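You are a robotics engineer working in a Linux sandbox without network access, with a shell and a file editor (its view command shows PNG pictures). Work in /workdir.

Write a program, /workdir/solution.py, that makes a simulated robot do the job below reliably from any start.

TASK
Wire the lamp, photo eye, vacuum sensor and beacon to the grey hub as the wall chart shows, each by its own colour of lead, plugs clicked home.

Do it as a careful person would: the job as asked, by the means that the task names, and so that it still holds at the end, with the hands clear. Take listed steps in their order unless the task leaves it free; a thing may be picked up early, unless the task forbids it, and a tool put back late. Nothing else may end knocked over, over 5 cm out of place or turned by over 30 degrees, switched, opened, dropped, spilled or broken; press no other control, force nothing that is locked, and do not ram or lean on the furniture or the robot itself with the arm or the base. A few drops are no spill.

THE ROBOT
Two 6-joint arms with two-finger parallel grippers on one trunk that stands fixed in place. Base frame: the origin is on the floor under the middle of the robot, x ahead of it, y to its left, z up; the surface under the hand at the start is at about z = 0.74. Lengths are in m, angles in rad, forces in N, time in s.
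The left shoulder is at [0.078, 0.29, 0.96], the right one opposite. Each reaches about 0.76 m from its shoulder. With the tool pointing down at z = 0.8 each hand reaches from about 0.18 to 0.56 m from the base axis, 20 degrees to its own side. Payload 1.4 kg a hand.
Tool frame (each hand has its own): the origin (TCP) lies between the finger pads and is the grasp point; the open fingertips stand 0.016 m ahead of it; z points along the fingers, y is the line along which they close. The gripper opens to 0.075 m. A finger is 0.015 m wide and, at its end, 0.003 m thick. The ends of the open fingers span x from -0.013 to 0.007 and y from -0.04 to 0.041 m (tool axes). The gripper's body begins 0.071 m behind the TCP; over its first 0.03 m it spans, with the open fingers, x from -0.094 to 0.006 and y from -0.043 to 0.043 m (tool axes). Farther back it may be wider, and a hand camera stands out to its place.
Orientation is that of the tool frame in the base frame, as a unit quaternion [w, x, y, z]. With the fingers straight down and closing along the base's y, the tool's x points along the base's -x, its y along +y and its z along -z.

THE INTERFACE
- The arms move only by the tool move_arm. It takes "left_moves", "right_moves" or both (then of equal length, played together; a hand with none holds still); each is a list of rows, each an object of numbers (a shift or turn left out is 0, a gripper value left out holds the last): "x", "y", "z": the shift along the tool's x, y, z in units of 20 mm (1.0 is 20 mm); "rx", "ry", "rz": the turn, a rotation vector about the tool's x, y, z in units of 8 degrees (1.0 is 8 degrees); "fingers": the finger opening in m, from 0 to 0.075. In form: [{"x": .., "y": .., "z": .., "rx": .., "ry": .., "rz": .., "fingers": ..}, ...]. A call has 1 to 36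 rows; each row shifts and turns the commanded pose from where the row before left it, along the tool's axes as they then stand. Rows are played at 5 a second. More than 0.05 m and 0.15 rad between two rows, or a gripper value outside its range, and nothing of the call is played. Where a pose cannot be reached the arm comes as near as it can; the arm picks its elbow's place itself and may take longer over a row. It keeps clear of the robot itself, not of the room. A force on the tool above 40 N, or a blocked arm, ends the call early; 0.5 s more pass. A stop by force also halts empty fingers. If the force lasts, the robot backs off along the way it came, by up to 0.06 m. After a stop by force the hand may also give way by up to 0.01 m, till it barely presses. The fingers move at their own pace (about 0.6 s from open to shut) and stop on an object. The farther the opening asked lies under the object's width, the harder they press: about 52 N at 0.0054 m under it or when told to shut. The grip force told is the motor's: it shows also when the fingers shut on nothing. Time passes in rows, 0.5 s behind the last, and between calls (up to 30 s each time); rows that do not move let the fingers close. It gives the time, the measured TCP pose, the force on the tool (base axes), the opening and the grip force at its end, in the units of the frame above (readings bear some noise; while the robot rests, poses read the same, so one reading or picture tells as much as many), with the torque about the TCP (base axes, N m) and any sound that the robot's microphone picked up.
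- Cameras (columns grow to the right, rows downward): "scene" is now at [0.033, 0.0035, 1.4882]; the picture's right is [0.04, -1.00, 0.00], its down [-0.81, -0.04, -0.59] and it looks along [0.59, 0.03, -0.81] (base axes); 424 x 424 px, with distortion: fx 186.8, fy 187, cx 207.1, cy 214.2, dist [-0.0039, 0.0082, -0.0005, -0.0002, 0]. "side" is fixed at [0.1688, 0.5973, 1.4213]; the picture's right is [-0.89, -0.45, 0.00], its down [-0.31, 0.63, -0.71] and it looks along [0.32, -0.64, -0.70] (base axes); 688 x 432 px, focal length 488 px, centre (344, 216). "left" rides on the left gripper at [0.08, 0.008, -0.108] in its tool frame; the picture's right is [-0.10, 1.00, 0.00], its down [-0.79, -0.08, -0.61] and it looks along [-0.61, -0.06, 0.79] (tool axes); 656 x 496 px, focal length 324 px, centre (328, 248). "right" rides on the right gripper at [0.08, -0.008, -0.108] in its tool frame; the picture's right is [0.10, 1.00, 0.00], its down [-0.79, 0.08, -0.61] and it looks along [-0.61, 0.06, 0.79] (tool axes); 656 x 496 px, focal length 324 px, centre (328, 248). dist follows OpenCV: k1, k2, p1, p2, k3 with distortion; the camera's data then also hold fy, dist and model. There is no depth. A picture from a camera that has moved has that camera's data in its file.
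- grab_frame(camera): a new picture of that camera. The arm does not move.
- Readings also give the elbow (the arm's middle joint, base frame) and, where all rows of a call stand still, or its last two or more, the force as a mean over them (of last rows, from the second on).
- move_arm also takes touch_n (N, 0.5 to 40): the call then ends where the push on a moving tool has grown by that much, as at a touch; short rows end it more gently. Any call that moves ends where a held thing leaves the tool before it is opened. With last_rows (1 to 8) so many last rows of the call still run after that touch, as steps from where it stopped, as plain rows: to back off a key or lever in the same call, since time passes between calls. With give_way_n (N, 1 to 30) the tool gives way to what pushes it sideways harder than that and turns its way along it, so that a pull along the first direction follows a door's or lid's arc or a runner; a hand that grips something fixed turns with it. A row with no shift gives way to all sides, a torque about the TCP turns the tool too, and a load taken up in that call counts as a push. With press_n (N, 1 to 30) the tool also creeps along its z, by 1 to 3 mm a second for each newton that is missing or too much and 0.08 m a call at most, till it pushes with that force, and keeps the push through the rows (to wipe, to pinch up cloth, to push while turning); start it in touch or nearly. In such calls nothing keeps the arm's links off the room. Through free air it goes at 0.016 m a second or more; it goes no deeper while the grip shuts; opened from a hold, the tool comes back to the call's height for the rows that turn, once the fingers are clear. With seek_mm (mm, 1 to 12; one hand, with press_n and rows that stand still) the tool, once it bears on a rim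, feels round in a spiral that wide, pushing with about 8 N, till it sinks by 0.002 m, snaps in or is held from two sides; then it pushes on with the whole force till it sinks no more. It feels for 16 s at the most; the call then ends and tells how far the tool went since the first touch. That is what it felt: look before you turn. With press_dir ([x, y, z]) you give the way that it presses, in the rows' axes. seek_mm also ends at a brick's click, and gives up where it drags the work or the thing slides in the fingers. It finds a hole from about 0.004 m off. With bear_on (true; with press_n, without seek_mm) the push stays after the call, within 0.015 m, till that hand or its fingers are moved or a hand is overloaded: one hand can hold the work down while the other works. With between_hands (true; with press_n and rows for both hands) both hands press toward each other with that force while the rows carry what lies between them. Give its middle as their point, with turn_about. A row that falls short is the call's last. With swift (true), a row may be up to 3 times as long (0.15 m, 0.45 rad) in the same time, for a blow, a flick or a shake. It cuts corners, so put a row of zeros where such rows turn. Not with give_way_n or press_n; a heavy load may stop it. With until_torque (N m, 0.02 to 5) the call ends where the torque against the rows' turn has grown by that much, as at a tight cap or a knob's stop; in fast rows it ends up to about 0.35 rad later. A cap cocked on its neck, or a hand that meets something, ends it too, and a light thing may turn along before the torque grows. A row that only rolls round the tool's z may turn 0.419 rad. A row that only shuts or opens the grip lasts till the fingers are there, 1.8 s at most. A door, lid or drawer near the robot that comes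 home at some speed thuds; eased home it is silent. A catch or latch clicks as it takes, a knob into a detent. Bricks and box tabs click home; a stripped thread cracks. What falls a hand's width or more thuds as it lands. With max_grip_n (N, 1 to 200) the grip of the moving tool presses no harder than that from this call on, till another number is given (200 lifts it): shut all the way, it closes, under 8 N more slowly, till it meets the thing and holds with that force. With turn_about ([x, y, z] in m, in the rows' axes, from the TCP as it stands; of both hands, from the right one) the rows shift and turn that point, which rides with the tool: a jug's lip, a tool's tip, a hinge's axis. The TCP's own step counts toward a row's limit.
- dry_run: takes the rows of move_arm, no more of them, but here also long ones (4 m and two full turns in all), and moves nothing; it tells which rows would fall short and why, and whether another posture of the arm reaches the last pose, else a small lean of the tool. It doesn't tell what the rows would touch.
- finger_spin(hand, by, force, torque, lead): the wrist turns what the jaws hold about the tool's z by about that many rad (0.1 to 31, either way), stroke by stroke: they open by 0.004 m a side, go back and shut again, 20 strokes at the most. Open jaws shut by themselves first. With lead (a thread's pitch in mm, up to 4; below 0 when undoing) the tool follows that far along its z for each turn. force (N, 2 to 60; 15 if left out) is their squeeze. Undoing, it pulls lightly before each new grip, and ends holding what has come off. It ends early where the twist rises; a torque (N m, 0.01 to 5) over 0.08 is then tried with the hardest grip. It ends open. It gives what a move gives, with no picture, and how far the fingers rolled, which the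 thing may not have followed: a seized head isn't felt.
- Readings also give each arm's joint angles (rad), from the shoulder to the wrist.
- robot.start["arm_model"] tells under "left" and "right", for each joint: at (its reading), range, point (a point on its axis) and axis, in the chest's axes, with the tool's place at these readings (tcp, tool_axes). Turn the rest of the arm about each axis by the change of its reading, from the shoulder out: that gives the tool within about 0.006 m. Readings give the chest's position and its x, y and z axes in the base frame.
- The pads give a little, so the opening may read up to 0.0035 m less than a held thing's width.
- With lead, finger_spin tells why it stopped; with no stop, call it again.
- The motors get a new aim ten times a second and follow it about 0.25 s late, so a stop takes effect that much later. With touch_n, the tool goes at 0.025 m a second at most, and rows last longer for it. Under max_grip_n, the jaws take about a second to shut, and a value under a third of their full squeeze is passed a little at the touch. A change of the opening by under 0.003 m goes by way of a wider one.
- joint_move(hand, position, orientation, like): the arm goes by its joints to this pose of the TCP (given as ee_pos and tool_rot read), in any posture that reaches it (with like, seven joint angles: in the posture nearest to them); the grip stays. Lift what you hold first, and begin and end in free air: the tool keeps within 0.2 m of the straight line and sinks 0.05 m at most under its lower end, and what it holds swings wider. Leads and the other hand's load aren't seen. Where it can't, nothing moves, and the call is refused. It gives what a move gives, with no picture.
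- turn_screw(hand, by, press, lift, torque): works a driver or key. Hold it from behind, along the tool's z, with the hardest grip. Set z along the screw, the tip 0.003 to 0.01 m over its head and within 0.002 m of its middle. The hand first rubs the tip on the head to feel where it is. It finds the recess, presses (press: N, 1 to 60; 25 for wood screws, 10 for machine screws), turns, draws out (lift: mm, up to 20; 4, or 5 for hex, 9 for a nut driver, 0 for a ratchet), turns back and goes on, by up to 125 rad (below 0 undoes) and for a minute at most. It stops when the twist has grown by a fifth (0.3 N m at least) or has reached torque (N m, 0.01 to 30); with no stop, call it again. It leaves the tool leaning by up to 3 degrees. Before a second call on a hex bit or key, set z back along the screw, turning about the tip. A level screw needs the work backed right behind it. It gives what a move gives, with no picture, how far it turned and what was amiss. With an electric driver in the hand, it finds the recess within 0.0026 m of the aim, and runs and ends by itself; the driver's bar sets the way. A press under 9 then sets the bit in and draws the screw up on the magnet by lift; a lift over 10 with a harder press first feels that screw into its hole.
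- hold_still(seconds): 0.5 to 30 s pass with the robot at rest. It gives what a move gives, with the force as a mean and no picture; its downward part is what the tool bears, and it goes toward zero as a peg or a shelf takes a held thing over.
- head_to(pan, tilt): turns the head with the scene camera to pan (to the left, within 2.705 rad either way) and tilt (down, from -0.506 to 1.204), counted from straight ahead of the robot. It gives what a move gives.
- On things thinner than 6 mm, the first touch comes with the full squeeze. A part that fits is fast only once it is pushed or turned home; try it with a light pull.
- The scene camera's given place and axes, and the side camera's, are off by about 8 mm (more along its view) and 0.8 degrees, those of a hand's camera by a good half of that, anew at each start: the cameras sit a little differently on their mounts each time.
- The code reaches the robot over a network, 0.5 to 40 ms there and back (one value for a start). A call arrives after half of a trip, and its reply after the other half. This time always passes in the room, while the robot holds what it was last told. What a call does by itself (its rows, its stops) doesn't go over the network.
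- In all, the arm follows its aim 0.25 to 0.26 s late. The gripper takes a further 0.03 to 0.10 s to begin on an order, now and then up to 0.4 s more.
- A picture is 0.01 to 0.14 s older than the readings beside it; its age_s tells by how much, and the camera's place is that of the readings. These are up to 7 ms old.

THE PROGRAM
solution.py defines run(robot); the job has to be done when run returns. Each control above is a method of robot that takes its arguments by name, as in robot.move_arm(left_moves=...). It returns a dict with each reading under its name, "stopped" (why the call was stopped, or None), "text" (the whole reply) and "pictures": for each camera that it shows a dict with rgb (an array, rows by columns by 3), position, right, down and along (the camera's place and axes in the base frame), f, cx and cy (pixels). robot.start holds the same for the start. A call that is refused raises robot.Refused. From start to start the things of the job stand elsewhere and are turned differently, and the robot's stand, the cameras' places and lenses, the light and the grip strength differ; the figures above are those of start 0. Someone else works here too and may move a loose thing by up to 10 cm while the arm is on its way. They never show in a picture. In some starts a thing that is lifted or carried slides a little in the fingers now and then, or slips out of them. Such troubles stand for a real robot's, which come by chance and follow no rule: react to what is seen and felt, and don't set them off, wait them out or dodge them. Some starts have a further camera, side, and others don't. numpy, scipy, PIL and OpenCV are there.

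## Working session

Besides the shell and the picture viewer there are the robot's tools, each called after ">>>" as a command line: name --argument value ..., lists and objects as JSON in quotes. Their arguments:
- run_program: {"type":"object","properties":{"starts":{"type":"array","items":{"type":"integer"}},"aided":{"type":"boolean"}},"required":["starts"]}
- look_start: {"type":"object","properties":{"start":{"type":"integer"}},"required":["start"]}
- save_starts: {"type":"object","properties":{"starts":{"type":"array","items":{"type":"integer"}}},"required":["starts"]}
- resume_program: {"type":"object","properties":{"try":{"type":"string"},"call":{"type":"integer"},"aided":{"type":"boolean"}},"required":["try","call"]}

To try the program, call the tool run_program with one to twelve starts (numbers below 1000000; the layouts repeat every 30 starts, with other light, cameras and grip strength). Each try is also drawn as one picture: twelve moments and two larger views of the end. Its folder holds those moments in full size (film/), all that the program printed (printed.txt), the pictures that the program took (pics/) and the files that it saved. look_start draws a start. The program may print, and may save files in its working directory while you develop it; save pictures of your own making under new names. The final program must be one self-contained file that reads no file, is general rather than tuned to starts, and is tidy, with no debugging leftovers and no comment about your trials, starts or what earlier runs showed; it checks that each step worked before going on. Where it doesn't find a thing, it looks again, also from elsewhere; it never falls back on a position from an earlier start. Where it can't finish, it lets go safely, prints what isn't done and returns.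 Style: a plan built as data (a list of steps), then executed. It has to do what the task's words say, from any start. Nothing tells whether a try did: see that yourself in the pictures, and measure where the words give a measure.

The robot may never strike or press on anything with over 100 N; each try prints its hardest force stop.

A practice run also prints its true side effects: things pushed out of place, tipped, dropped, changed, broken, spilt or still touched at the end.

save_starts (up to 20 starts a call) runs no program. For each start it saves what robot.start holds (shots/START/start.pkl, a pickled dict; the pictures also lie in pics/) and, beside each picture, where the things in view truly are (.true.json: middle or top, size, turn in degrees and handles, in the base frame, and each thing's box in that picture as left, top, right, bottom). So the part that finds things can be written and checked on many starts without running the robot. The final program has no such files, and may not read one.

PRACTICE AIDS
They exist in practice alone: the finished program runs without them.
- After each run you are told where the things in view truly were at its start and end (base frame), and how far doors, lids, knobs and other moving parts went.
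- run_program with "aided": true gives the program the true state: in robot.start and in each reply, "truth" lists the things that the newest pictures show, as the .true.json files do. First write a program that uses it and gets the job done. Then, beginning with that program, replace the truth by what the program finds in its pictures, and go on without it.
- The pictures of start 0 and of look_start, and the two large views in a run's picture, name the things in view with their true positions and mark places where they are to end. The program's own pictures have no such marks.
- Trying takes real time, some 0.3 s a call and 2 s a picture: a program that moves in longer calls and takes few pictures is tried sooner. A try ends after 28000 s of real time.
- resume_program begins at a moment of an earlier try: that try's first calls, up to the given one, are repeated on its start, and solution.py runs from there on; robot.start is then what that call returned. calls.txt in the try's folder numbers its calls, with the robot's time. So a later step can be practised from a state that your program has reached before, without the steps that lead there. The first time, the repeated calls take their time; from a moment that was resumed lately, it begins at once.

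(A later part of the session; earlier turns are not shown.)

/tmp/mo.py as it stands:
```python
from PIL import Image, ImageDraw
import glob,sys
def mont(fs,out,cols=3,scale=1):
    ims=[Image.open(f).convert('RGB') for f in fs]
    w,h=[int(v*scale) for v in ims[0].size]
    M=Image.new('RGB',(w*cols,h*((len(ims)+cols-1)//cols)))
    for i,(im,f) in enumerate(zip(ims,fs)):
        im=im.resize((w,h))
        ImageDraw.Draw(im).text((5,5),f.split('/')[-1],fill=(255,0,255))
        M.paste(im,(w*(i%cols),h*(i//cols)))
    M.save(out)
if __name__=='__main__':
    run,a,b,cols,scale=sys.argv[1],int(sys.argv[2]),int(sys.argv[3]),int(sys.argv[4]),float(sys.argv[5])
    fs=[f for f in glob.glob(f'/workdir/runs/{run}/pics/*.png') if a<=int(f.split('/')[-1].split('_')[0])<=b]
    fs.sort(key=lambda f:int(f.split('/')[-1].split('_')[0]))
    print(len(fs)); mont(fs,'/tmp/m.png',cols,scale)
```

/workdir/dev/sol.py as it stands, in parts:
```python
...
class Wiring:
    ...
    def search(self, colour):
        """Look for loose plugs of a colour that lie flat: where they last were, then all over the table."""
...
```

>>> run_program --starts '[417,419,424,425,426,427,428,429,430,431,432,433]'

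```text
start 417: the program ran to its end; ended at 1010 s after 686 calls; force stops 0; side effects: none; picture: runs/060_start417/film.png
truly, at the start (base frame, m): yellow lead middle [0.386, -0.08, 0.742]; yellow plug middle [0.435, 0.04, 0.747], turned -35.0 degrees; yellow plug middle [0.397, 0.057, 0.747], turned -68.0 degrees; red lead middle [0.436, 0.336, 0.744]; red plug middle [0.421, 0.202, 0.747], turned 168.0 degrees; red plug middle [0.38, 0.213, 0.747], turned 162.0 degrees; green lead middle [0.504, 0.288, 0.742]; green plug middle [0.558, 0.163, 0.747], turned -169.0 degrees; green plug middle [0.517, 0.157, 0.747], turned 14.0 degrees; blue lead middle [0.585, -0.106, 0.742]; blue plug middle [0.554, 0.026, 0.747], turned 9.0 degrees; blue plug middle [0.515, 0.01, 0.747], turned -147.0 degrees
truly, at the end (base frame, m): yellow lead middle [0.382, 0.205, 0.805]; yellow plug middle [0.325, 0.255, 0.796], turned 93.0 degrees; yellow plug middle [0.326, 0.145, 0.789], turned 102.0 degrees; red lead middle [0.327, 0.2, 0.816]; red plug middle [0.325, 0.096, 0.789], turned 180.0 degrees; red plug middle [0.325, 0.369, 0.796], turned -96.0 degrees; green lead middle [0.303, -0.098, 0.814]; green plug middle [0.324, 0.046, 0.789], turned -18.0 degrees; green plug middle [0.325, -0.238, 0.786], turned 139.0 degrees; blue lead middle [0.394, -0.095, 0.808]; blue plug middle [0.325, -0.005, 0.788], turned 58.0 degrees; blue plug middle [0.325, -0.12, 0.792], turned 109.0 degrees

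start 419: the program ran to its end; ended at 738 s after 560 calls; force stops 0; side effects: none; picture: runs/060_start419/film.png
truly, at the start (base frame, m): yellow lead middle [0.289, -0.219, 0.742]; yellow plug middle [0.306, -0.09, 0.747], turned -7.0 degrees; yellow plug middle [0.276, -0.085, 0.747], turned -27.0 degrees; red lead middle [0.323, 0.248, 0.743]; red plug middle [0.321, 0.113, 0.747], turned 170.0 degrees; red plug middle [0.281, 0.12, 0.747], turned 165.0 degrees; green lead middle [0.378, 0.25, 0.743]; green plug middle [0.422, 0.123, 0.747], turned 12.0 degrees; green plug middle [0.38, 0.115, 0.747], turned 13.0 degrees; blue lead middle [0.349, -0.101, 0.742]; blue plug middle [0.373, 0.032, 0.747], turned -22.0 degrees; blue plug middle [0.331, 0.033, 0.747], turned -161.0 degrees
truly, at the end (base frame, m): yellow lead middle [0.297, 0.111, 0.832]; yellow plug middle [0.225, 0.205, 0.796], turned 61.0 degrees; yellow plug middle [0.225, 0.095, 0.788], turned 102.0 degrees; red lead middle [0.222, 0.167, 0.815]; red plug middle [0.225, 0.045, 0.788], turned -174.0 degrees; red plug middle [0.225, 0.32, 0.797], turned -105.0 degrees; green lead middle [0.22, -0.12, 0.815]; green plug middle [0.224, -0.005, 0.789], turned 128.0 degrees; green plug middle [0.225, -0.288, 0.786], turned -51.0 degrees; blue lead middle [0.285, -0.145, 0.804]; blue plug middle [0.225, -0.17, 0.792], turned 105.0 degrees; blue plug middle [0.225, -0.056, 0.788], turned 107.0 degrees

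start 424: the program ran to its end; ended at 737 s after 535 calls; force stops 0; side effects: none; picture: runs/060_start424/film.png
truly, at the start (base frame, m): yellow lead middle [0.377, -0.285, 0.742]; yellow plug middle [0.417, -0.166, 0.747], turned -39.0 degrees; yellow plug middle [0.379, -0.147, 0.747], turned -76.0 degrees; red lead middle [0.375, 0.241, 0.742]; red plug middle [0.411, 0.12, 0.747], turned -166.0 degrees; red plug middle [0.373, 0.103, 0.747], turned 33.0 degrees; green lead middle [0.466, 0.138, 0.742]; green plug middle [0.435, 0.007, 0.747], turned 151.0 degrees; green plug middle [0.397, 0.023, 0.747], turned -1.0 degrees; blue lead middle [0.498, -0.143, 0.742]; blue plug middle [0.565, -0.026, 0.747], turned -34.0 degrees; blue plug middle [0.526, -0.011, 0.747], turned 170.0 degrees
truly, at the end (base frame, m): yellow lead middle [0.399, 0.096, 0.794]; yellow plug middle [0.325, 0.154, 0.797], turned 102.0 degrees; yellow plug middle [0.325, 0.045, 0.788], turned 119.0 degrees; red lead middle [0.348, 0.132, 0.806]; red plug middle [0.324, -0.005, 0.789], turned 73.0 degrees; red plug middle [0.325, 0.27, 0.796], turned -127.0 degrees; green lead middle [0.346, -0.202, 0.8]; green plug middle [0.325, -0.338, 0.786], turned -179.0 degrees; green plug middle [0.326, -0.055, 0.789], turned -111.0 degrees; blue lead middle [0.38, -0.196, 0.805]; blue plug middle [0.325, -0.105, 0.788], turned -55.0 degrees; blue plug middle [0.325, -0.22, 0.792], turned 100.0 degrees

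start 425: the program ran to its end; ended at 967 s after 678 calls; force stops 0; side effects: none; picture: runs/060_start425/film.png
truly, at the start (base frame, m): yellow lead middle [0.367, -0.25, 0.742]; yellow plug middle [0.378, -0.116, 0.747], turned -12.0 degrees; yellow plug middle [0.336, -0.119, 0.747], turned -98.0 degrees; red lead middle [0.415, 0.19, 0.742]; red plug middle [0.383, 0.058, 0.747], turned 124.0 degrees; red plug middle [0.344, 0.075, 0.747], turned 7.0 degrees; green lead middle [0.505, 0.237, 0.742]; green plug middle [0.476, 0.105, 0.747], turned 151.0 degrees; green plug middle [0.437, 0.12, 0.747], turned 0.0 degrees; blue lead middle [0.457, -0.161, 0.742]; blue plug middle [0.428, -0.029, 0.747], turned 9.0 degrees; blue plug middle [0.389, -0.044, 0.747], turned -148.0 degrees
truly, at the end (base frame, m): yellow lead middle [0.348, 0.086, 0.797]; yellow plug middle [0.275, 0.155, 0.797], turned 97.0 degrees; yellow plug middle [0.274, 0.045, 0.788], turned 102.0 degrees; red lead middle [0.297, 0.141, 0.801]; red plug middle [0.274, -0.004, 0.789], turned 78.0 degrees; red plug middle [0.275, 0.27, 0.796], turned -111.0 degrees; green lead middle [0.291, -0.205, 0.8]; green plug middle [0.274, -0.338, 0.787], turned 89.0 degrees; green plug middle [0.276, -0.055, 0.789], turned -107.0 degrees; blue lead middle [0.342, -0.194, 0.8]; blue plug middle [0.275, -0.105, 0.788], turned 91.0 degrees; blue plug middle [0.275, -0.22, 0.792], turned 108.0 degrees

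start 426: the program ran to its end; ended at 750 s after 566 calls; force stops 0; side effects: none; picture: runs/060_start426/film.png
truly, at the start (base frame, m): yellow lead middle [0.33, -0.115, 0.742]; yellow plug middle [0.369, 0.01, 0.747], turned -27.0 degrees; yellow plug middle [0.329, 0.023, 0.747], turned -64.0 degrees; red lead middle [0.399, 0.336, 0.745]; red plug middle [0.38, 0.212, 0.747], turned -23.0 degrees; red plug middle [0.337, 0.208, 0.747], turned -20.0 degrees; green lead middle [0.438, 0.355, 0.746]; green plug middle [0.502, 0.243, 0.747], turned 29.0 degrees; green plug middle [0.46, 0.222, 0.747], turned 13.0 degrees; blue lead middle [0.442, -0.081, 0.742]; blue plug middle [0.492, 0.045, 0.747], turned -25.0 degrees; blue plug middle [0.451, 0.054, 0.747], turned 178.0 degrees
truly, at the end (base frame, m): yellow lead middle [0.349, 0.233, 0.801]; yellow plug middle [0.275, 0.305, 0.796], turned 103.0 degrees; yellow plug middle [0.275, 0.195, 0.788], turned 59.0 degrees; red lead middle [0.266, 0.275, 0.818]; red plug middle [0.275, 0.144, 0.788], turned -115.0 degrees; red plug middle [0.275, 0.42, 0.796], turned -83.0 degrees; green lead middle [0.266, -0.02, 0.832]; green plug middle [0.275, -0.188, 0.786], turned 133.0 degrees; green plug middle [0.276, 0.095, 0.789], turned -156.0 degrees; blue lead middle [0.333, -0.045, 0.804]; blue plug middle [0.274, 0.045, 0.788], turned -29.0 degrees; blue plug middle [0.275, -0.07, 0.792], turned 122.0 degrees

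start 427: the program ran to its end; ended at 775 s after 560 calls; force stops 0; side effects: none; picture: runs/060_start427/film.png
truly, at the start (base frame, m): yellow lead middle [0.351, -0.171, 0.742]; yellow plug middle [0.373, -0.038, 0.747], turned -17.0 degrees; yellow plug middle [0.331, -0.038, 0.747], turned -102.0 degrees; red lead middle [0.326, 0.279, 0.742]; red plug middle [0.368, 0.162, 0.747], turned -160.0 degrees; red plug middle [0.331, 0.141, 0.747], turned 46.0 degrees; green lead middle [0.414, 0.305, 0.742]; green plug middle [0.454, 0.176, 0.747], turned -179.0 degrees; green plug middle [0.413, 0.17, 0.747], turned 31.0 degrees; blue lead middle [0.453, -0.131, 0.742]; blue plug middle [0.517, -0.012, 0.747], turned -32.0 degrees; blue plug middle [0.477, 0.002, 0.747], turned 172.0 degrees
truly, at the end (base frame, m): yellow lead middle [0.347, 0.134, 0.796]; yellow plug middle [0.276, 0.206, 0.797], turned 56.0 degrees; yellow plug middle [0.274, 0.095, 0.788], turned 100.0 degrees; red lead middle [0.286, 0.184, 0.801]; red plug middle [0.275, 0.045, 0.788], turned 94.0 degrees; red plug middle [0.275, 0.32, 0.796], turned -125.0 degrees; green lead middle [0.282, -0.16, 0.799]; green plug middle [0.274, -0.288, 0.786], turned 147.0 degrees; green plug middle [0.276, -0.005, 0.789], turned -95.0 degrees; blue lead middle [0.332, -0.147, 0.806]; blue plug middle [0.275, -0.055, 0.788], turned -42.0 degrees; blue plug middle [0.275, -0.17, 0.792], turned 102.0 degrees

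start 428: the program ran to its end; ended at 879 s after 638 calls; force stops 0; side effects: none; picture: runs/060_start428/film.png
truly, at the start (base frame, m): yellow lead middle [0.414, -0.279, 0.742]; yellow plug middle [0.43, -0.145, 0.747], turned -14.0 degrees; yellow plug middle [0.388, -0.147, 0.747], turned -100.0 degrees; red lead middle [0.452, 0.164, 0.742]; red plug middle [0.43, 0.03, 0.747], turned 129.0 degrees; red plug middle [0.39, 0.044, 0.747], turned 11.0 degrees; green lead middle [0.515, 0.113, 0.742]; green plug middle [0.534, -0.02, 0.747], turned 172.0 degrees; green plug middle [0.493, -0.02, 0.747], turned 21.0 degrees; blue lead middle [0.513, -0.234, 0.742]; blue plug middle [0.54, -0.101, 0.747], turned -15.0 degrees; blue plug middle [0.498, -0.099, 0.747], turned -172.0 degrees
truly, at the end (base frame, m): yellow lead middle [0.379, 0.052, 0.792]; yellow plug middle [0.325, 0.045, 0.788], turned 121.0 degrees; yellow plug middle [0.326, 0.154, 0.797], turned -173.0 degrees; red lead middle [0.344, 0.136, 0.797]; red plug middle [0.324, -0.005, 0.788], turned -154.0 degrees; red plug middle [0.325, 0.27, 0.796], turned -103.0 degrees; green lead middle [0.334, -0.21, 0.799]; green plug middle [0.324, -0.338, 0.786], turned 115.0 degrees; green plug middle [0.325, -0.056, 0.789], turned -106.0 degrees; blue lead middle [0.39, -0.195, 0.804]; blue plug middle [0.325, -0.105, 0.788], turned 49.0 degrees; blue plug middle [0.325, -0.22, 0.792], turned 103.0 degrees

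start 429: the program ran to its end; ended at 793 s after 562 calls; force stops 0; side effects: none; picture: runs/060_start429/film.png
truly, at the start (base frame, m): yellow lead middle [0.387, -0.295, 0.742]; yellow plug middle [0.43, -0.169, 0.747], turned -23.0 degrees; yellow plug middle [0.389, -0.158, 0.747], turned -74.0 degrees; red lead middle [0.431, 0.236, 0.742]; red plug middle [0.422, 0.102, 0.747], turned 134.0 degrees; red plug middle [0.381, 0.111, 0.747], turned 17.0 degrees; green lead middle [0.51, 0.185, 0.742]; green plug middle [0.543, 0.054, 0.747], turned 178.0 degrees; green plug middle [0.501, 0.05, 0.747], turned 27.0 degrees; blue lead middle [0.587, -0.256, 0.742]; blue plug middle [0.552, -0.125, 0.747], turned 11.0 degrees; blue plug middle [0.513, -0.142, 0.747], turned -145.0 degrees
truly, at the end (base frame, m): yellow lead middle [0.4, 0.087, 0.799]; yellow plug middle [0.325, 0.154, 0.797], turned 122.0 degrees; yellow plug middle [0.325, 0.045, 0.788], turned 114.0 degrees; red lead middle [0.332, 0.131, 0.801]; red plug middle [0.324, -0.005, 0.788], turned 159.0 degrees; red plug middle [0.325, 0.27, 0.796], turned -110.0 degrees; green lead middle [0.332, -0.206, 0.815]; green plug middle [0.325, -0.338, 0.786], turned 126.0 degrees; green plug middle [0.326, -0.055, 0.789], turned -99.0 degrees; blue lead middle [0.391, -0.197, 0.804]; blue plug middle [0.325, -0.105, 0.788], turned 68.0 degrees; blue plug middle [0.325, -0.22, 0.792], turned 106.0 degrees; spare suction cup middle [0.316, 0.785, 1.058], turned 0.0 degrees; spare suction cup middle [0.384, 0.785, 1.058], turned 0.0 degrees

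start 430: the program ran to its end; ended at 799 s after 567 calls; force stops 0; side effects: none; picture: runs/060_start430/film.png
truly, at the start (base frame, m): yellow lead middle [0.517, -0.151, 0.742]; yellow plug middle [0.524, -0.016, 0.747], turned -163.0 degrees; yellow plug middle [0.483, -0.021, 0.747], turned -59.0 degrees; red lead middle [0.533, 0.307, 0.742]; red plug middle [0.524, 0.173, 0.747], turned 147.0 degrees; red plug middle [0.483, 0.182, 0.747], turned 5.0 degrees; green lead middle [0.68, 0.367, 0.742]; green plug middle [0.635, 0.24, 0.747], turned 144.0 degrees; green plug middle [0.598, 0.26, 0.747], turned -6.0 degrees; blue lead middle [0.59, -0.046, 0.742]; blue plug middle [0.66, 0.07, 0.747], turned -39.0 degrees; blue plug middle [0.621, 0.086, 0.747], turned 168.0 degrees
truly, at the end (base frame, m): yellow lead middle [0.343, 0.247, 0.836]; yellow plug middle [0.425, 0.305, 0.796], turned -20.0 degrees; yellow plug middle [0.424, 0.195, 0.788], turned -56.0 degrees; red lead middle [0.391, 0.293, 0.797]; red plug middle [0.425, 0.42, 0.796], turned 28.0 degrees; red plug middle [0.425, 0.145, 0.788], turned 153.0 degrees; green lead middle [0.385, -0.047, 0.789]; green plug middle [0.425, 0.095, 0.788], turned -114.0 degrees; green plug middle [0.425, -0.188, 0.786], turned 40.0 degrees; blue lead middle [0.366, 0.006, 0.797]; blue plug middle [0.424, -0.07, 0.793], turned 154.0 degrees; blue plug middle [0.425, 0.045, 0.788], turned -88.0 degrees

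start 431: the program ran to its end; ended at 809 s after 620 calls; force stops 0; side effects: none; picture: runs/060_start431/film.png
truly, at the start (base frame, m): yellow lead middle [0.332, -0.144, 0.745]; yellow plug middle [0.307, -0.012, 0.747], turned 13.0 degrees; yellow plug middle [0.267, -0.032, 0.747], turned 50.0 degrees; red lead middle [0.348, 0.199, 0.744]; red plug middle [0.325, 0.068, 0.747], turned -15.0 degrees; red plug middle [0.289, 0.077, 0.747], turned -22.0 degrees; green lead middle [0.412, 0.319, 0.743]; green plug middle [0.437, 0.184, 0.747], turned 170.0 degrees; green plug middle [0.401, 0.188, 0.748], turned -22.0 degrees; blue lead middle [0.394, -0.042, 0.742]; blue plug middle [0.444, 0.083, 0.747], turned -43.0 degrees; blue plug middle [0.403, 0.094, 0.747], turned -157.0 degrees
truly, at the end (base frame, m): yellow lead middle [0.3, 0.183, 0.798]; yellow plug middle [0.225, 0.145, 0.789], turned -76.0 degrees; yellow plug middle [0.225, 0.254, 0.796], turned -149.0 degrees; red lead middle [0.237, 0.193, 0.829]; red plug middle [0.225, 0.095, 0.788], turned 65.0 degrees; red plug middle [0.225, 0.369, 0.797], turned -85.0 degrees; green lead middle [0.224, -0.055, 0.813]; green plug middle [0.224, 0.045, 0.789], turned -25.0 degrees; green plug middle [0.226, -0.237, 0.787], turned -21.0 degrees; blue lead middle [0.258, -0.081, 0.802]; blue plug middle [0.225, -0.005, 0.789], turned 100.0 degrees; blue plug middle [0.225, -0.12, 0.793], turned 102.0 degrees

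start 432: the program ran to its end; ended at 1010 s after 710 calls; force stops 1, the hardest at 40 N; side effects: none; picture: runs/060_start432/film.png
truly, at the start (base frame, m): yellow lead middle [0.341, -0.115, 0.742]; yellow plug middle [0.383, 0.01, 0.747], turned -23.0 degrees; yellow plug middle [0.343, 0.021, 0.747], turned -73.0 degrees; red lead middle [0.382, 0.263, 0.744]; red plug middle [0.368, 0.127, 0.747], turned 173.0 degrees; red plug middle [0.333, 0.14, 0.747], turned 165.0 degrees; green lead middle [0.431, 0.202, 0.742]; green plug middle [0.511, 0.093, 0.747], turned -165.0 degrees; green plug middle [0.473, 0.074, 0.747], turned 44.0 degrees; blue lead middle [0.46, -0.207, 0.742]; blue plug middle [0.473, -0.072, 0.747], turned -9.0 degrees; blue plug middle [0.431, -0.075, 0.747], turned -166.0 degrees
truly, at the end (base frame, m): yellow lead middle [0.286, 0.234, 0.806]; yellow plug middle [0.275, 0.145, 0.788], turned 106.0 degrees; yellow plug middle [0.275, 0.255, 0.796], turned 125.0 degrees; red lead middle [0.267, 0.229, 0.82]; red plug middle [0.274, 0.095, 0.788], turned -148.0 degrees; red plug middle [0.275, 0.37, 0.796], turned -109.0 degrees; green lead middle [0.294, -0.098, 0.792]; green plug middle [0.275, -0.238, 0.786], turned 50.0 degrees; green plug middle [0.276, 0.045, 0.788], turned -106.0 degrees; blue lead middle [0.348, -0.096, 0.819]; blue plug middle [0.275, -0.12, 0.792], turned 110.0 degrees

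start 433: the program ran to its end; ended at 829 s after 602 calls; force stops 0; side effects: none; picture: runs/060_start433/film.png
truly, at the start (base frame, m): yellow lead middle [0.442, -0.29, 0.742]; yellow plug middle [0.44, -0.155, 0.747], turned -7.0 degrees; yellow plug middle [0.399, -0.162, 0.747], turned -93.0 degrees; red lead middle [0.395, 0.098, 0.742]; red plug middle [0.418, -0.035, 0.747], turned 160.0 degrees; red plug middle [0.376, -0.036, 0.747], turned 18.0 degrees; green lead middle [0.471, 0.2, 0.742]; green plug middle [0.526, 0.077, 0.747], turned -173.0 degrees; green plug middle [0.485, 0.066, 0.747], turned 37.0 degrees; blue lead middle [0.541, -0.228, 0.742]; blue plug middle [0.526, -0.094, 0.747], turned 3.0 degrees; blue plug middle [0.485, -0.105, 0.747], turned -154.0 degrees
truly, at the end (base frame, m): yellow lead middle [0.399, 0.063, 0.836]; yellow plug middle [0.325, 0.154, 0.797], turned 61.0 degrees; yellow plug middle [0.325, 0.045, 0.788], turned 115.0 degrees; red lead middle [0.324, 0.129, 0.821]; red plug middle [0.325, -0.005, 0.788], turned 161.0 degrees; red plug middle [0.325, 0.27, 0.796], turned -123.0 degrees; green lead middle [0.335, -0.209, 0.803]; green plug middle [0.325, -0.338, 0.786], turned 120.0 degrees; green plug middle [0.324, -0.055, 0.789], turned -104.0 degrees; blue lead middle [0.391, -0.193, 0.804]; blue plug middle [0.324, -0.105, 0.789], turned 56.0 degrees; blue plug middle [0.325, -0.22, 0.792], turned 102.0 degrees
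```

```bash
cd /workdir; for d in runs/060_*; do echo "== $d"; grep -E "setback|HELD|not done|rises|press_again|hang_out|swing_away|wind_away|Traceback|thud|pop|leant|stopped|left the|slip" $d/log.txt | cut -c1-230; done
```

```text
== runs/060_start417
  83   135   141      HELD settle right F0 [1.  0.7 0.6] F [ 0.2  0.2 -0.2] at [0.412 0.198 0.763] z [ 0.23  0.56 -0.8 ] miss [-2.8 -3.5 -6.2] room 20.1 43 low 36.8 43
setback: the right hand is held back
 104   167   167      HELD settle right F0 [ 0.1 -1.6  5.8] F [-1.1 -2.3  2.5] at [0.414 0.206 0.765] z [ 0.2   0.56 -0.81] miss [-1.3 -0.5 -8.4] room 27.7 43 low 41.3 43
setback: the right hand is held back
setback: the green plug is no longer where it was
 246   387   418      TEXT ['stopped in row 4 (right hand): the arm was blocked; the commanded pose is now the measured one']
setback: stopped in row 4 (right hand): the arm was blocked; the commanded pose is now the measured one
 265   417   440      TEXT ['stopped in row 3 (right hand): the arm was blocked; the commanded pose is now the measured one']
setback: stopped in row 3 (right hand): the arm was blocked; the commanded pose is now the measured one
setback: the green plug is no longer where it was
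 428   643   753        HELD travel right F0 [-0.1  1.9  0.5] F [-0.1 -0.8  0.2] at [0.325 0.146 0.885] z [-0.02  0.23 -0.97] miss  room 54.2 44 low 207.9 38
 621   909  1109  rises lamp 0.9 X2 1.5 X3 -0.3 beacon -0.9 X1 -0.3 eye -0.9 vacuum -1.1 X4 1.3
 621   909  1109  > press_again X2
 636   936  1143  > press_again X4
 651   960  1173  > press_again lamp
== runs/060_start419
 527   694  1011  rises lamp -0.0 X2 -0.0 X3 0.5 beacon 0.9 X1 -0.1 eye -0.6 vacuum -0.2 X4 0.5
 527   694  1011  > press_again beacon
== runs/060_start424
 242   343   433      HELD settle right F0 [-0.1  0.6  0.7] F [0.  0.3 3. ] at [ 0.365 -0.123  0.768] z [ 0.01  0.   -1.  ] miss [-3.1 -1.4 -4.2] room 3.6 4 low 91.7 38
setback: the right hand is held back
 533   732   972  rises lamp -1.4 X2 0.4 X3 -0.5 beacon -0.4 X1 -0.4 eye -0.7 vacuum -0.1 X4 -0.1
== runs/060_start425
setback: the green plug is no longer where it was
setback: the green plug is no longer where it was
 676   962  1250  rises lamp -0.8 X2 -0.0 X3 -0.1 beacon -0.1 X1 -0.3 eye -0.2 vacuum 0.3 X4 -0.0
== runs/060_start426
 532   703  1019  rises lamp -0.9 X2 0.1 X3 -0.4 beacon 0.8 X1 -1.4 eye -0.0 vacuum -0.3 X4 -0.2
 532   703  1019  > press_again beacon
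== runs/060_start427
setback: the left arm cannot go on
setback: the blue plug is no longer where it was
 558   770  1031  rises lamp -1.6 X2 -0.1 X3 0.0 beacon -0.7 X1 -0.6 eye -0.0 vacuum -0.2 X4 -0.9
== runs/060_start428
setback: the fingers did not close on the green plug alone
 476   667   871        HELD travel right F0 [ 1.3  0.6 -0.8] F [-1.5 -3.8 -0.5] at [0.326 0.139 0.871] z [ 0.15 -0.08 -0.99] miss  room 24.9 44 low 181.1 30
 606   834  1102  rises lamp -0.9 X2 0.3 X3 -0.1 beacon -0.6 X1 1.4 eye -0.7 vacuum 0.2 X4 -0.9
 606   834  1102  > press_again X1
== runs/060_start429
 560   788  1001  rises lamp -0.7 X2 0.1 X3 -0.7 beacon -0.7 X1 -1.4 eye -0.4 vacuum -0.7 X4 -0.3
== runs/060_start430
 551   773  1075  rises X2 -0.9 lamp -1.2 beacon -1.0 X3 1.1 X1 -1.4 eye -0.9 X4 -1.1 vacuum -0.2
 551   773  1075  > press_again X3
== runs/060_start431
 572   744  1182  rises lamp 1.0 X2 -0.7 X3 -0.0 beacon 2.6 X1 -0.7 eye -1.0 vacuum -0.4 X4 -1.0
 572   744  1182  > press_again beacon
 586   764  1212  > press_again lamp
== runs/060_start432
setback: the fingers did not close on the green plug alone
setback: the green plug is no longer where it was
setback: the green plug is no longer where it was
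 314   453   580      TEXT ['stopped in row 3 (left hand): the force on the tool passed its limit at 40 N (the readings are from after the stop); the commanded pose is now the measured one']
setback: stopped in row 3 (left hand): the force on the tool passed its limit at 40 N (the readings are from after the stop); the commanded pose is now the measured one
setback: the yellow plug is no longer where it was
 678   962  1221  rises lamp -0.7 X2 0.1 X3 -0.1 beacon -1.0 X1 -0.3 eye 0.8 vacuum 0.1 X4 0.3
 678   962  1221  > press_again eye
== runs/060_start433
 570   784  1037  rises lamp -0.9 X2 -0.1 X3 -0.4 beacon -0.8 X1 -1.2 eye -0.9 vacuum -0.1 X4 0.9
 570   784  1037  > press_again X4
```

```bash
cd /workdir; show(){ awk -v a=$2 -v b=$3 '($1+0>=a && $1+0<=b){p=1} ($1+0>b){p=0} p' runs/$1/log.txt | cut -c1-210; }; show 060_start417 72 108; echo; awk '$1>=76 && $1<=84 || $1>=97 && $1<=105' runs/060_start417/wrench.txt; echo; show 060_start417 236 270; awk '$1>=240 && $1<=248 || $1>=260 && $1<=266' runs/060_start417/wrench.txt; echo ======; show 060_start432 296 330;  awk '$1>=306 && $1<=317' runs/060_start432/wrench.txt
```

```text
  73   126   132      fit share 0.79 moved [ 5.2  0.2 13.3]  
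  83   135   141      HELD settle right F0 [1.  0.7 0.6] F [ 0.2  0.2 -0.2] at [0.412 0.198 0.763] z [ 0.23  0.56 -0.8 ] miss [-2.8 -3.5 -6.2] room 20.1 43 low 36.8 43
setback: the right hand is held back
  83   135   141    > recover
  83   135   141      > let_go right
  85   137   143    > pick red {'lamp': 0, 'X2': 5}
  85   137   143      > search red
  88   144   150        seen rrygg [0.371 0.237 0.745] yaw -104 oh 0.0  [0.413 0.228 0.745] yaw -98 oh 0.0 
  91   154   157      fit share 1.00 moved [ 0.2  0.5 -1.3]  
  91   154   157      grasp right cost 4.3 s 17.5 open 27 a 125 roll 8 [0.413 0.229 0.744] oh 0.0
  94   158   161      fit share 0.83 moved [ 4.4 -0.1 10.1]  
 104   167   167      HELD settle right F0 [ 0.1 -1.6  5.8] F [-1.1 -2.3  2.5] at [0.414 0.206 0.765] z [ 0.2   0.56 -0.81] miss [-1.3 -0.5 -8.4] room 27.7 43 low 41.3 43
setback: the right hand is held back
 104   167   167    > recover
 104   167   167      > let_go right
 106   169   168    > pick red {'lamp': 0, 'X2': 5}
 106   169   168      > search red

76 1 0.887 1.166 0.0 0.983 0.499 1.426 -0.492 0.8876 1.1922 0.9663 0.4968 1.4321 -0.4847 -3.9 -4.8 1.3 0.05 0.01 0.04 0.0275
77 1 0.887 1.178 0.0 0.955 0.524 1.426 -0.49 0.89 1.2046 0.9436 0.5 1.434 -0.4832 -3.6 -5.1 2.7 0.06 0.01 0.08 0.0275
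78 1 0.888 1.182 0.0 0.946 0.529 1.428 -0.485 0.8919 1.2074 0.9428 0.4796 1.4355 -0.4822 -4.1 -5.6 4.0 0.0 0.08 0.05 0.0275
79 1 0.89 1.183 0.0 0.955 0.464 1.429 -0.489 0.8933 1.2072 0.9559 0.4606 1.4361 -0.4906 0.8 -0.3 -0.7 0.01 0.04 -0.01 0.0275
80 1 0.89 1.178 0.0 0.976 0.456 1.433 -0.489 0.8935 1.1778 0.9837 0.4787 1.4355 -0.4906 0.2 -1.2 1.3 0.08 -0.01 0.04 0.0275
81 1 0.89 1.175 0.0 0.979 0.454 1.431 -0.49 0.8923 1.1739 0.9852 0.4993 1.4279 -0.4915 1.0 0.7 0.6 0.07 0.02 -0.05 0.0274
82 1 0.89 1.176 0.0 0.976 0.461 1.431 -0.49 0.8913 1.197 0.9836 0.5152 1.4253 -0.4904 1.0 0.8 0.8 0.04 0.0 -0.02 0.0274
83 1 0.89 1.176 0.0 0.974 0.461 1.431 -0.489 0.8901 1.177 0.9747 0.4611 1.4307 -0.4899 0.2 0.2 -0.2 0.0 0.0 0.01 0.0275
84 1 0.885 1.084 0.0 1.096 0.438 1.429 -0.49 0.8833 1.0704 1.1025 0.4383 1.4274 -0.4939 1.9 3.1 -0.7 0.0 0.02 -0.03 0.0275
97 1 0.888 1.243 0.0 0.833 0.562 1.408 -0.515 0.8893 1.2567 0.8276 0.559 1.4064 -0.5109 -3.1 -4.2 0.3 0.02 -0.03 0.06 0.0272
98 1 0.89 1.244 0.0 0.829 0.565 1.407 -0.515 0.8912 1.256 0.8417 0.5588 1.4088 -0.5093 -1.4 -3.2 2.2 0.02 -0.02 0.0 0.0272
99 1 0.89 1.243 0.0 0.831 0.564 1.407 -0.515 0.8926 1.2547 0.8498 0.5522 1.4111 -0.5081 -2.0 -3.4 2.0 0.08 0.02 0.0 0.0272
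100 1 0.89 1.237 0.0 0.841 0.559 1.407 -0.515 0.894 1.254 0.8563 0.5503 1.4135 -0.507 1.0 1.2 2.9 -0.04 0.06 0.04 0.0272
101 1 0.89 1.236 0.0 0.845 0.557 1.41 -0.51 0.8954 1.2609 0.8462 0.5563 1.4161 -0.5051 0.9 -0.5 3.9 0.0 0.04 0.09 0.0272
102 1 0.89 1.236 0.0 0.845 0.557 1.412 -0.511 0.8969 1.2657 0.8427 0.5592 1.4175 -0.5135 0.1 -1.6 5.8 0.06 0.08 0.02 0.0272
103 1 0.892 1.239 0.0 0.838 0.56 1.412 -0.511 0.8977 1.2819 0.8399 0.5475 1.416 -0.5143 -0.6 -2.8 5.8 0.01 0.14 0.01 0.0272
104 1 0.89 1.239 0.0 0.836 0.56 1.412 -0.51 0.8912 1.241 0.8327 0.565 1.4125 -0.5114 -1.1 -2.3 2.5 0.05 0.03 0.03 0.0272
105 1 0.887 1.14 0.0 0.976 0.525 1.41 -0.511 0.8833 1.1248 0.982 0.5306 1.4086 -0.5164 3.8 3.4 -1.4 0.01 0.03 -0.03 0.0272

 237   366   403      fit share 0.23 moved [-0.3 -0.1  7.9]  
setback: the green plug is no longer where it was
 237   366   403    > recover
 237   366   403      > let_go right
 239   368   405    > pick green {'X3': 0, 'beacon': 5}
 239   368   405      > search green
 242   376   411        seen yygg [0.549 0.198 0.744] yaw -70 oh 0.0  [0.509 0.188 0.746] yaw -74 oh 0.0 
 245   385   417      fit share 0.84 moved [17.6 -4.9 -5.7]  
 245   385   417      grasp right cost 3.2 s 17.5 open 27 a -105 roll 24 [0.526 0.184 0.74 ] oh 0.0
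 246   387   418      TEXT ['stopped in row 4 (right hand): the arm was blocked; the commanded pose is now the measured one']
setback: stopped in row 4 (right hand): the arm was blocked; the commanded pose is now the measured one
 246   387   418    > recover
 246   387   418    > pick green {'X3': 0, 'beacon': 5}
 246   387   418      > search green
 247   388   419        anchor right lag 0.0 moved [-0.8 -1.1 -6.1] 
 249   389   421        seen ybb
 252   397   426        seen gg [0.549 0.199 0.743] yaw -70 oh 0.0  [0.508 0.19  0.744] yaw -74 oh 0.0 
 255   406   432      fit share 0.91 moved [21.1 -3.6 -5. ]  
 255   406   432      grasp right cost 3.3 s 17.5 open 27 a -105 roll 24 [0.53  0.186 0.739] oh 0.0
 258   410   436      fit share 1.00 moved [-7.7 11.   8.6]  
 265   417   440      TEXT ['stopped in row 3 (right hand): the arm was blocked; the commanded pose is now the measured one']
setback: stopped in row 3 (right hand): the arm was blocked; the commanded pose is now the measured one
 265   417   440    > recover
 265   417   440      > let_go right
 267   420   442    > pick green {'X3': 0, 'beacon': 5}
 267   420   442      > search green
 268   421   442        anchor right lag 23.0 moved [-0.2 -1.4 -2.2] 
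240 1 -0.239 0.009 0.0 1.815 1.417 1.571 -0.215 -0.2465 0.0056 1.8206 1.4218 1.5769 -0.2291 2.3 0.0 0.2 0.05 -0.03 -0.05 0.0267
241 -1 0.585 0.695 0.0 1.374 1.023 1.869 -1.538 0.5895 0.709 1.3702 1.0122 1.8768 -1.5477 -1.6 0.6 -1.1 0.0 0.02 0.04 0.075
243 -1 -0.127 -0.01 0.0 1.826 1.274 1.543 -0.187 -0.1358 -0.0151 1.8293 1.2807 1.5362 -0.1793 2.3 0.1 0.9 0.01 -0.05 0.0 0.075
244 1 0.529 1.138 0.0 0.719 0.969 1.171 1.611 0.53 1.1464 0.7325 0.9395 1.1611 1.6168 0.2 -0.5 -0.1 -0.05 0.01 0.01 0.0748
246 1 0.623 1.258 0.0 0.508 0.953 1.456 1.843 0.6251 1.2869 0.5252 0.9494 1.4648 1.8471 3.2 1.7 -0.5 0.0 0.01 -0.02 0.0269
248 1 0.527 0.998 0.0 0.867 0.923 1.171 1.618 0.5242 1.0251 0.8417 0.9541 1.1587 1.611 -1.0 -1.2 -0.6 0.03 -0.03 -0.01 0.075
260 1 0.668 1.36 0.0 0.602 0.784 1.524 1.96 0.6704 1.3788 0.5874 0.7912 1.5309 1.9644 -2.6 -2.8 1.7 0.0 -0.04 0.03 0.0272
261 1 0.668 1.344 0.0 0.635 0.761 1.527 1.962 0.6694 1.3436 0.6389 0.7684 1.5326 1.9649 1.8 0.1 -0.1 0.02 -0.01 0.02 0.0272
262 1 0.668 1.335 0.0 0.67 0.754 1.525 1.96 0.6683 1.3363 0.6565 0.7663 1.5263 1.9633 -2.8 -1.4 -0.3 0.01 -0.01 0.0 0.0272
263 1 0.667 1.372 0.0 0.586 0.801 1.525 1.96 0.6674 1.3708 0.6062 0.7889 1.5249 1.9624 -4.5 -2.8 0.5 0.01 0.02 0.02 0.0272
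264 1 0.667 1.532 0.0 0.344 0.911 1.525 1.962 0.6688 1.5173 0.3564 0.8861 1.5244 1.9636 1.3 1.8 -0.1 -0.01 0.03 -0.02 0.0272
265 1 0.667 1.491 0.0 0.298 0.878 1.525 1.963 0.6702 1.5602 0.2403 0.9323 1.525 1.9645 -2.4 -1.8 1.4 0.02 -0.02 -0.02 0.0272
266 1 0.665 1.292 0.0 0.665 0.73 1.524 1.962 0.6649 1.2685 0.6639 0.7341 1.5239 1.9608 -2.8 -2.7 -0.2 -0.02 -0.03 0.01 0.0272
======
 296   424   544        seen g [0.435 0.055 0.745] yaw 8 oh 0.0 
 298   426   550      fit share 0.23 moved [-6.1 -7.8 -0.2]  
setback: the green plug is no longer where it was
 298   426   550    > recover
 298   426   550    > pick green {'beacon': 5}
 298   426   550      > search green
 300   428   554        seen yyg [0.476 0.045 0.745] yaw 8 oh 0.0 
 300   428   555      grasp left cost 4.8 s 3.0 open 27 a -70 roll 0 [0.476 0.045 0.745] oh 0.0
 303   433   564      fit share 0.21 moved [  1.2 -12.2   1.3]  
setback: the green plug is no longer where it was
 303   433   564    > recover
 303   433   564      > let_go left
 305   435   567    > pick green {'beacon': 5}
 305   435   567      > search green
 307   441   572        seen yygb [0.553 0.031 0.744] yaw 18 oh 0.0 
 309   443   574      fit share 1.00 moved [ 0.2 -0.3 -1.1]  
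 309   443   574      grasp left cost 7.8 s -6.0 open 27 a -55 roll -24 [0.553 0.031 0.743] oh 0.0
 312   451   579      fit share 1.00 moved [-0.5  3.7 -2.6]  
 314   453   580      TEXT ['stopped in row 3 (left hand): the force on the tool passed its limit at 40 N (the readings are from after the stop); the commanded pose is now the measured one']
setback: stopped in row 3 (left hand): the force on the tool passed its limit at 40 N (the readings are from after the stop); the commanded pose is now the measured one
 314   453   580    > recover
 314   453   580      > let_go left
 316   455   583    > pick green {'beacon': 5}
 316   455   583      > search green
 317   456   584        anchor left lag 12.6 moved [ 0.4  0.4 -0.1] 
 319   462   589        seen ygbb [0.57  0.028 0.744] yaw 20 oh 0.0 
 319   462   589      > drag green
 321   464   591        seen gb [0.571 0.031 0.744] yaw 20 oh 0.0 
 321   464   592        grasp left cost 4.3 s 0.0 open 22 a 110 roll 0 [0.499 0.036 0.744] oh 0.0
 328   475   599        grip left w 0.0 F [ 0.4 -0.1  1.1] at [0.497 0.038 0.756] z [ 0.22 -0.27 -0.94]
306 -1 0.824 0.686 0.0 1.431 0.949 1.904 -1.763 0.8308 0.6679 1.447 0.9379 1.9142 -1.7673 2.8 -1.6 0.8 0.02 0.06 0.03 0.075
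308 -1 0.833 0.977 0.0 0.977 1.103 2.103 -1.772 0.84 0.989 0.9755 1.0916 2.116 -1.7736 -3.0 2.9 0.0 -0.05 0.05 0.0 0.075
310 -1 0.527 0.66 0.0 1.67 0.089 1.775 0.923 0.527 0.6532 1.6848 0.0783 1.7778 0.9279 1.3 -1.0 0.9 0.05 0.02 0.04 0.027
311 -1 0.525 0.792 0.0 1.719 -0.101 1.775 0.925 0.527 0.8016 1.7297 -0.1158 1.7778 0.9279 0.2 0.9 1.1 0.03 0.03 0.0 0.027
313 -1 0.522 0.808 0.0 1.738 -0.14 1.772 0.915 0.5183 0.8166 1.7514 -0.1513 1.7667 0.9074 0.7 -0.8 0.0 0.01 0.04 0.03 0.027
314 -1 0.517 0.838 0.0 1.724 -0.138 1.765 0.909 0.5049 0.8867 1.6592 -0.131 1.7519 0.8969 0.3 -0.3 0.4 0.0 -0.02 -0.02 0.027
315 -1 0.522 0.763 0.0 1.798 -0.136 1.765 0.911 0.5263 0.7449 1.8074 -0.1254 1.7702 0.9171 2.3 -1.3 -0.4 -0.02 0.01 -0.02 0.027
316 -1 0.522 0.621 0.0 1.778 0.042 1.765 0.911 0.5263 0.6045 1.7624 0.0608 1.7702 0.9171 0.0 0.0 -0.8 0.0 -0.04 -0.03 0.027
```

```bash
cd /workdir; for s in 417 419 424 425 428; do echo == $s; grep -E " cal |mount" runs/060_start$s/log.txt | cut -c1-200; done; for d in runs/060_*; do python3 - $d <<'E'
import re,sys,numpy as np
L=open(sys.argv[1]+'/log.txt').read().split('\n'); out=[]
for i,l in enumerate(L):
    m=re.search(r'grasp (\w+) .* a (-?\d+) roll',l)
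    if m and i+1<len(L):
        f=re.search(r'fit share ([\d.]+) moved \[(.*?)\]',L[i+1])
        if f and float(f[1])>.6: out.append('%s%s'%(m[1][0],np.array(f[2].split(),float).round().astype(int).tolist()))
print(sys.argv[1][-3:],' '.join(out).replace(', ',','))
E
done; python3 /tmp/mo.py 060_start432 715 760 3 0.8; ls runs/060_start432/pics/*.png | tail -12
```

```text
== 417
  17    29    25    mount [-0.3  3.2 -4.7] share 0.86
  35    62    57  cal [ 0.7 -1.2  0.1 -5.4 -0.4  2.5] [ 0.09 -0.02  0.48  0.72  0.41] [ 0.1  0.2 -0.2] [-0.07 -0.13  0.02] hub [0.3436 0.078  0.7724] [3, 5, 5, 6, 5, 4, 6, 4, 5, 7, 4]
  43    72    68    mount [ 0.1 -2.8 -1.9] share 0.87
  61   103   106  cal [-2.7 -0.1  0.2  2.   2.  -0.5] [0.06 0.02 0.6  0.7  0.34] [-0.1 -0.1 -0.8] [ 0.15 -0.16  0.  ] hub [0.3247 0.0877 0.7725] [3, 5, 5, 6, 5, 4, 6, 4, 5, 7, 4, 4, 6, 6, 6, 6, 6, 4, 
 686  1010  1216  cal [-2.9 -0.4  0.5  2.   2.  -0.5] [ 0.08  0.04  0.66  0.82 -0.18] [ 0.1  0.1 -0.7] [ 0.14 -0.29  0.  ] hub [0.3243 0.0895 0.7718] [3, 5, 5, 6, 5, 4, 6, 4, 5, 7, 4, 4, 6, 6, 6, 6, 6
 686  1010  1216  cal [ 3.4 -1.4  0.6 -5.7 -0.3  2.6] [ 0.09 -0.01  0.34  0.85  0.35] [ 0.5  0.3 -1.7] [-0.1  -0.26  0.02] hub [0.3243 0.0895 0.7718] [3, 5, 5, 6, 5, 4, 6, 4, 5, 7, 4, 4, 6, 6, 6, 6, 6
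== 419
  25    48    40    mount [ 0.   2.  -4.1] share 0.81
  43    77    78  cal [-0.4 -0.7  0.7  2.2  1.6 -1.3] [ 0.03  0.02  0.71 -0.08  0.52] [-0.2  0.1  0.6] [-0.13 -0.1  -0.01] hub [0.2151 0.0153 0.772 ] [5, 4, 6, 5, 5, 3, 4, 5, 5, 4, 4]
  51    86    87    mount [-2.4 -2.2 -0.7] share 0.88
  69   118   126  cal [ 2.5 -0.8  0.  -2.5  1.3  2.1] [ 0.06  0.03  0.83  0.62 -0.1 ] [ 0.2  0.4 -0. ] [ 0.13 -0.09 -0.02] hub [0.2243 0.0121 0.7719] [5, 4, 6, 5, 5, 3, 4, 5, 5, 4, 4, 6, 5, 4, 4, 6, 5
 560   738  1064  cal [ 2.8 -0.4  0.7 -3.   1.3  2.1] [ 0.03 -0.07  0.72  0.54  0.1 ] [ 0.9  0.1 -0.6] [ 0.18 -0.24 -0.02] hub [0.2229 0.0103 0.7702] [5, 4, 6, 5, 5, 3, 4, 5, 5, 4, 4, 6, 5, 4, 4, 6, 5
 560   738  1064  cal [-2.4 -0.2  1.1  2.5  1.2 -1.4] [ 0.05 -0.11  0.65  0.59  0.29] [ 0.7  0.1 -0.5] [-0.19 -0.48 -0.01] hub [0.2229 0.0103 0.7702] [5, 4, 6, 5, 5, 3, 4, 5, 5, 4, 4, 6, 5, 4, 4, 6, 5
== 424
  19    33    29    mount [ 4.2  4.9 -8.6] share 0.90
  37    65    63  cal [-0.5 -0.5  0.7 -0.5 -1.7  2.5] [ 0.08 -0.06  0.77  0.47  0.24] [-0.3 -0.1 -0.6] [-0.07 -0.09  0.02] hub [ 0.3238 -0.0257  0.7716] [5, 5, 6, 4, 4, 4, 4, 5, 2, 6, 5]
  45    75    73    mount [ 3.3  3.  -1. ] share 0.86
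  63   107   109  cal [-1.  -0.8  0.8  0.4 -1.4 -1.5] [ 0.06  0.05  0.56  1.32 -0.29] [-0.1 -0.2  0.1] [ 0.18 -0.21  0.01] hub [ 0.3203 -0.0263  0.7716] [5, 5, 6, 4, 4, 4, 4, 5, 2, 6, 5, 6, 6, 5, 4, 5
 535   738   976  cal [-0.9 -1.4  0.6  0.6 -1.4 -1.5] [ 0.11  0.14  0.66  1.24 -0.24] [-0.2 -0.1 -0.2] [ 0.2  -0.23  0.01] hub [ 0.3187 -0.0259  0.7728] [5, 5, 6, 4, 4, 4, 4, 5, 2, 6, 5, 6, 6, 5, 4, 5
 535   738   976  cal [-0.1 -1.3  1.2 -0.6 -1.9  2.3] [ 0.13 -0.02  0.7   0.68  0.55] [-0.2 -0.  -2. ] [-0.14 -0.35  0.02] hub [ 0.3187 -0.0259  0.7728] [5, 5, 6, 4, 4, 4, 4, 5, 2, 6, 5, 6, 6, 5, 4, 5
== 425
  17    28    24    mount [ 2.4  4.4 -5.2] share 0.88
  35    60    63  cal [ 0.1  0.   0.5  0.4 -0.2 -0. ] [ 0.04 -0.08  0.73  0.38  0.81] [-0.5 -0.3 -0.1] [-0.11 -0.19  0.  ] hub [ 0.2692 -0.0292  0.7717] [5, 6, 7, 4, 5, 4, 3, 5, 4, 5, 3]
  43    69    73    mount [  2.   -2.  -11.8] share 0.88
  61    98   108  cal [ 0.8 -0.3  0.1 -0.7  1.1  1.8] [ 0.07 -0.03  0.8   1.09  0.13] [ 0.7  0.2 -0.7] [ 0.08 -0.16 -0.01] hub [ 0.2718 -0.0318  0.7716] [5, 6, 7, 4, 5, 4, 3, 5, 4, 5, 3, 5, 5, 6, 3, 6
 678   967  1252  cal [ 1.1  0.2  0.4 -0.9  1.3  1.7] [ 0.04 -0.1   0.68  1.13  0.44] [ 1.1  0.2 -1.1] [ 0.17 -0.24 -0.01] hub [ 0.2718 -0.0331  0.7705] [5, 6, 7, 4, 5, 4, 3, 5, 4, 5, 3, 5, 5, 6, 3, 6
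 678   967  1252  cal [-0.8  0.1  0.6  0.3 -0.3 -0.3] [ 0.07 -0.04  0.63  0.66  0.91] [ 0.1 -0.  -1.6] [-0.15 -0.45 -0.  ] hub [ 0.2718 -0.0331  0.7705] [5, 6, 7, 4, 5, 4, 3, 5, 4, 5, 3, 5, 5, 6, 3, 6
== 428
  23    45    45    mount [-2.5 -0.1  1.3] share 0.85
  43    80    82  cal [-0.1 -0.1 -0.   1.2  1.7 -0.6] [ 0.07 -0.06  0.69  0.48  0.16] [-0.3 -0.1 -0.6] [-0.12 -0.15 -0.  ] hub [ 0.3221 -0.0354  0.7719] [5, 6, 6, 5, 4, 4, 5, 3, 7, 5, 3]
  51    90    91    mount [-1.1  0.8 -0.1] share 0.85
  69   121   128  cal [ 0.9 -0.5  0.  -3.1 -1.7  3.5] [ 0.09 -0.01  0.62  1.17  0.39] [ 0.2  0.1 -0.4] [ 0.17 -0.2  -0.03] hub [ 0.3253 -0.0395  0.7715] [5, 6, 6, 5, 4, 4, 5, 3, 7, 5, 3, 6, 7, 5, 4, 4
 638   879  1165  cal [ 1.  -0.  -0.1 -3.5 -1.6  3.4] [0.07 0.02 0.27 0.76 0.09] [ 0.2  0.1 -0.7] [ 0.23 -0.31 -0.03] hub [ 0.3262 -0.0405  0.77  ] [5, 6, 6, 5, 4, 4, 5, 3, 7, 5, 3, 6, 7, 5, 4, 4, 5, 
 638   879  1165  cal [-1.1  0.1 -0.   1.   1.8 -1. ] [ 0.07 -0.03  0.68  0.8   0.65] [-0.  -0.1 -0.5] [-0.26 -0.32 -0.01] hub [ 0.3262 -0.0405  0.77  ] [5, 6, 6, 5, 4, 4, 5, 3, 7, 5, 3, 6, 7, 5, 4, 4
417 r[5,0,13] r[4,0,10] l[0,-1,0] r[0,-1,0] r[1,0,2] r[-8,11,9] l[1,0,-2] l[1,1,-4] l[2,1,-2] l[3,4,-1] r[1,3,1] l[1,2,-2] l[1,1,-3]
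419 r[1,0,0] r[0,0,-1] r[-2,0,-2] l[0,-1,-2] l[-2,-1,-1] r[-2,-2,-2] r[0,0,1] l[-1,1,-2] l[0,1,0]
424 r[0,0,-2] r[1,-1,0] r[1,-1,-3] r[0,-2,2] l[1,0,-3] l[1,-2,-1] l[1,-4,0] l[3,3,0] l[1,1,-1]
425 r[1,0,-1] r[2,-1,0] r[1,-1,-3] r[0,0,-4] r[1,-2,-2] l[-3,0,2] l[-1,-2,0] l[0,-1,0] r[0,2,-3] l[1,1,-2] l[1,1,-2]
426 r[0,0,-2] r[2,0,-3] r[1,-1,0] l[0,0,0] r[1,0,-1] l[2,0,-2] r[1,1,3] l[0,-1,-2] l[1,0,0]
427 r[1,0,-1] r[1,-1,-1] r[1,-1,-4] l[-4,1,1] l[-3,1,0] l[-2,-1,-1] l[-1,-1,2] l[1,4,-2] l[0,1,-2] l[0,1,0]
428 r[1,-1,-1] r[-2,2,-1] r[0,0,-1] l[27,-3,-3] l[-2,4,-2] l[-2,-2,-1] l[1,-1,-2] l[0,-3,-2] l[2,1,-2] l[-1,4,-2]
429 r[1,-1,0] l[0,2,-1] r[1,-1,-4] r[-1,-2,-1] r[1,-6,0] r[1,-2,-2] l[0,1,0] l[-1,-1,0] l[0,0,2] l[2,2,0] l[2,1,0]
430 l[-1,-1,-2] r[2,-1,-1] l[-1,-1,-2] r[1,0,-1] r[0,0,-3] l[0,2,-2] l[-1,-2,-2] r[1,2,0] l[3,3,-4] r[7,0,4] l[0,1,-2] l[0,1,-2]
431 r[0,0,0] r[0,0,-1] r[1,1,-1] l[0,0,-1] r[0,3,-1] l[0,0,-1] r[2,2,-1] l[0,0,-2] l[-2,-2,2]
432 r[3,0,1] r[2,0,-1] r[2,-2,0] l[12,-7,3] l[-1,5,1] l[-2,0,1] l[0,4,-3] r[4,6,-3] l[0,1,-1] l[2,2,-2] l[1,-1,1] r[0,1,1] l[1,2,-1] l[0,0,0]
433 r[2,0,-2] r[-1,2,-1] r[-1,3,-3] l[-4,0,-2] l[-4,-2,-2] l[-1,-2,0] l[1,-1,-4] l[2,-2,-1] l[1,2,-2] l[1,1,-2]
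14
runs/060_start432/pics/726_right.png
runs/060_start432/pics/729_left.png
runs/060_start432/pics/731_left.png
runs/060_start432/pics/733_left.png
runs/060_start432/pics/736_left.png
runs/060_start432/pics/751_right.png
runs/060_start432/pics/753_right.png
runs/060_start432/pics/755_right.png
runs/060_start432/pics/757_right.png
runs/060_start432/pics/759_right.png
runs/060_start432/pics/761_right.png
runs/060_start432/pics/764_left.png
```

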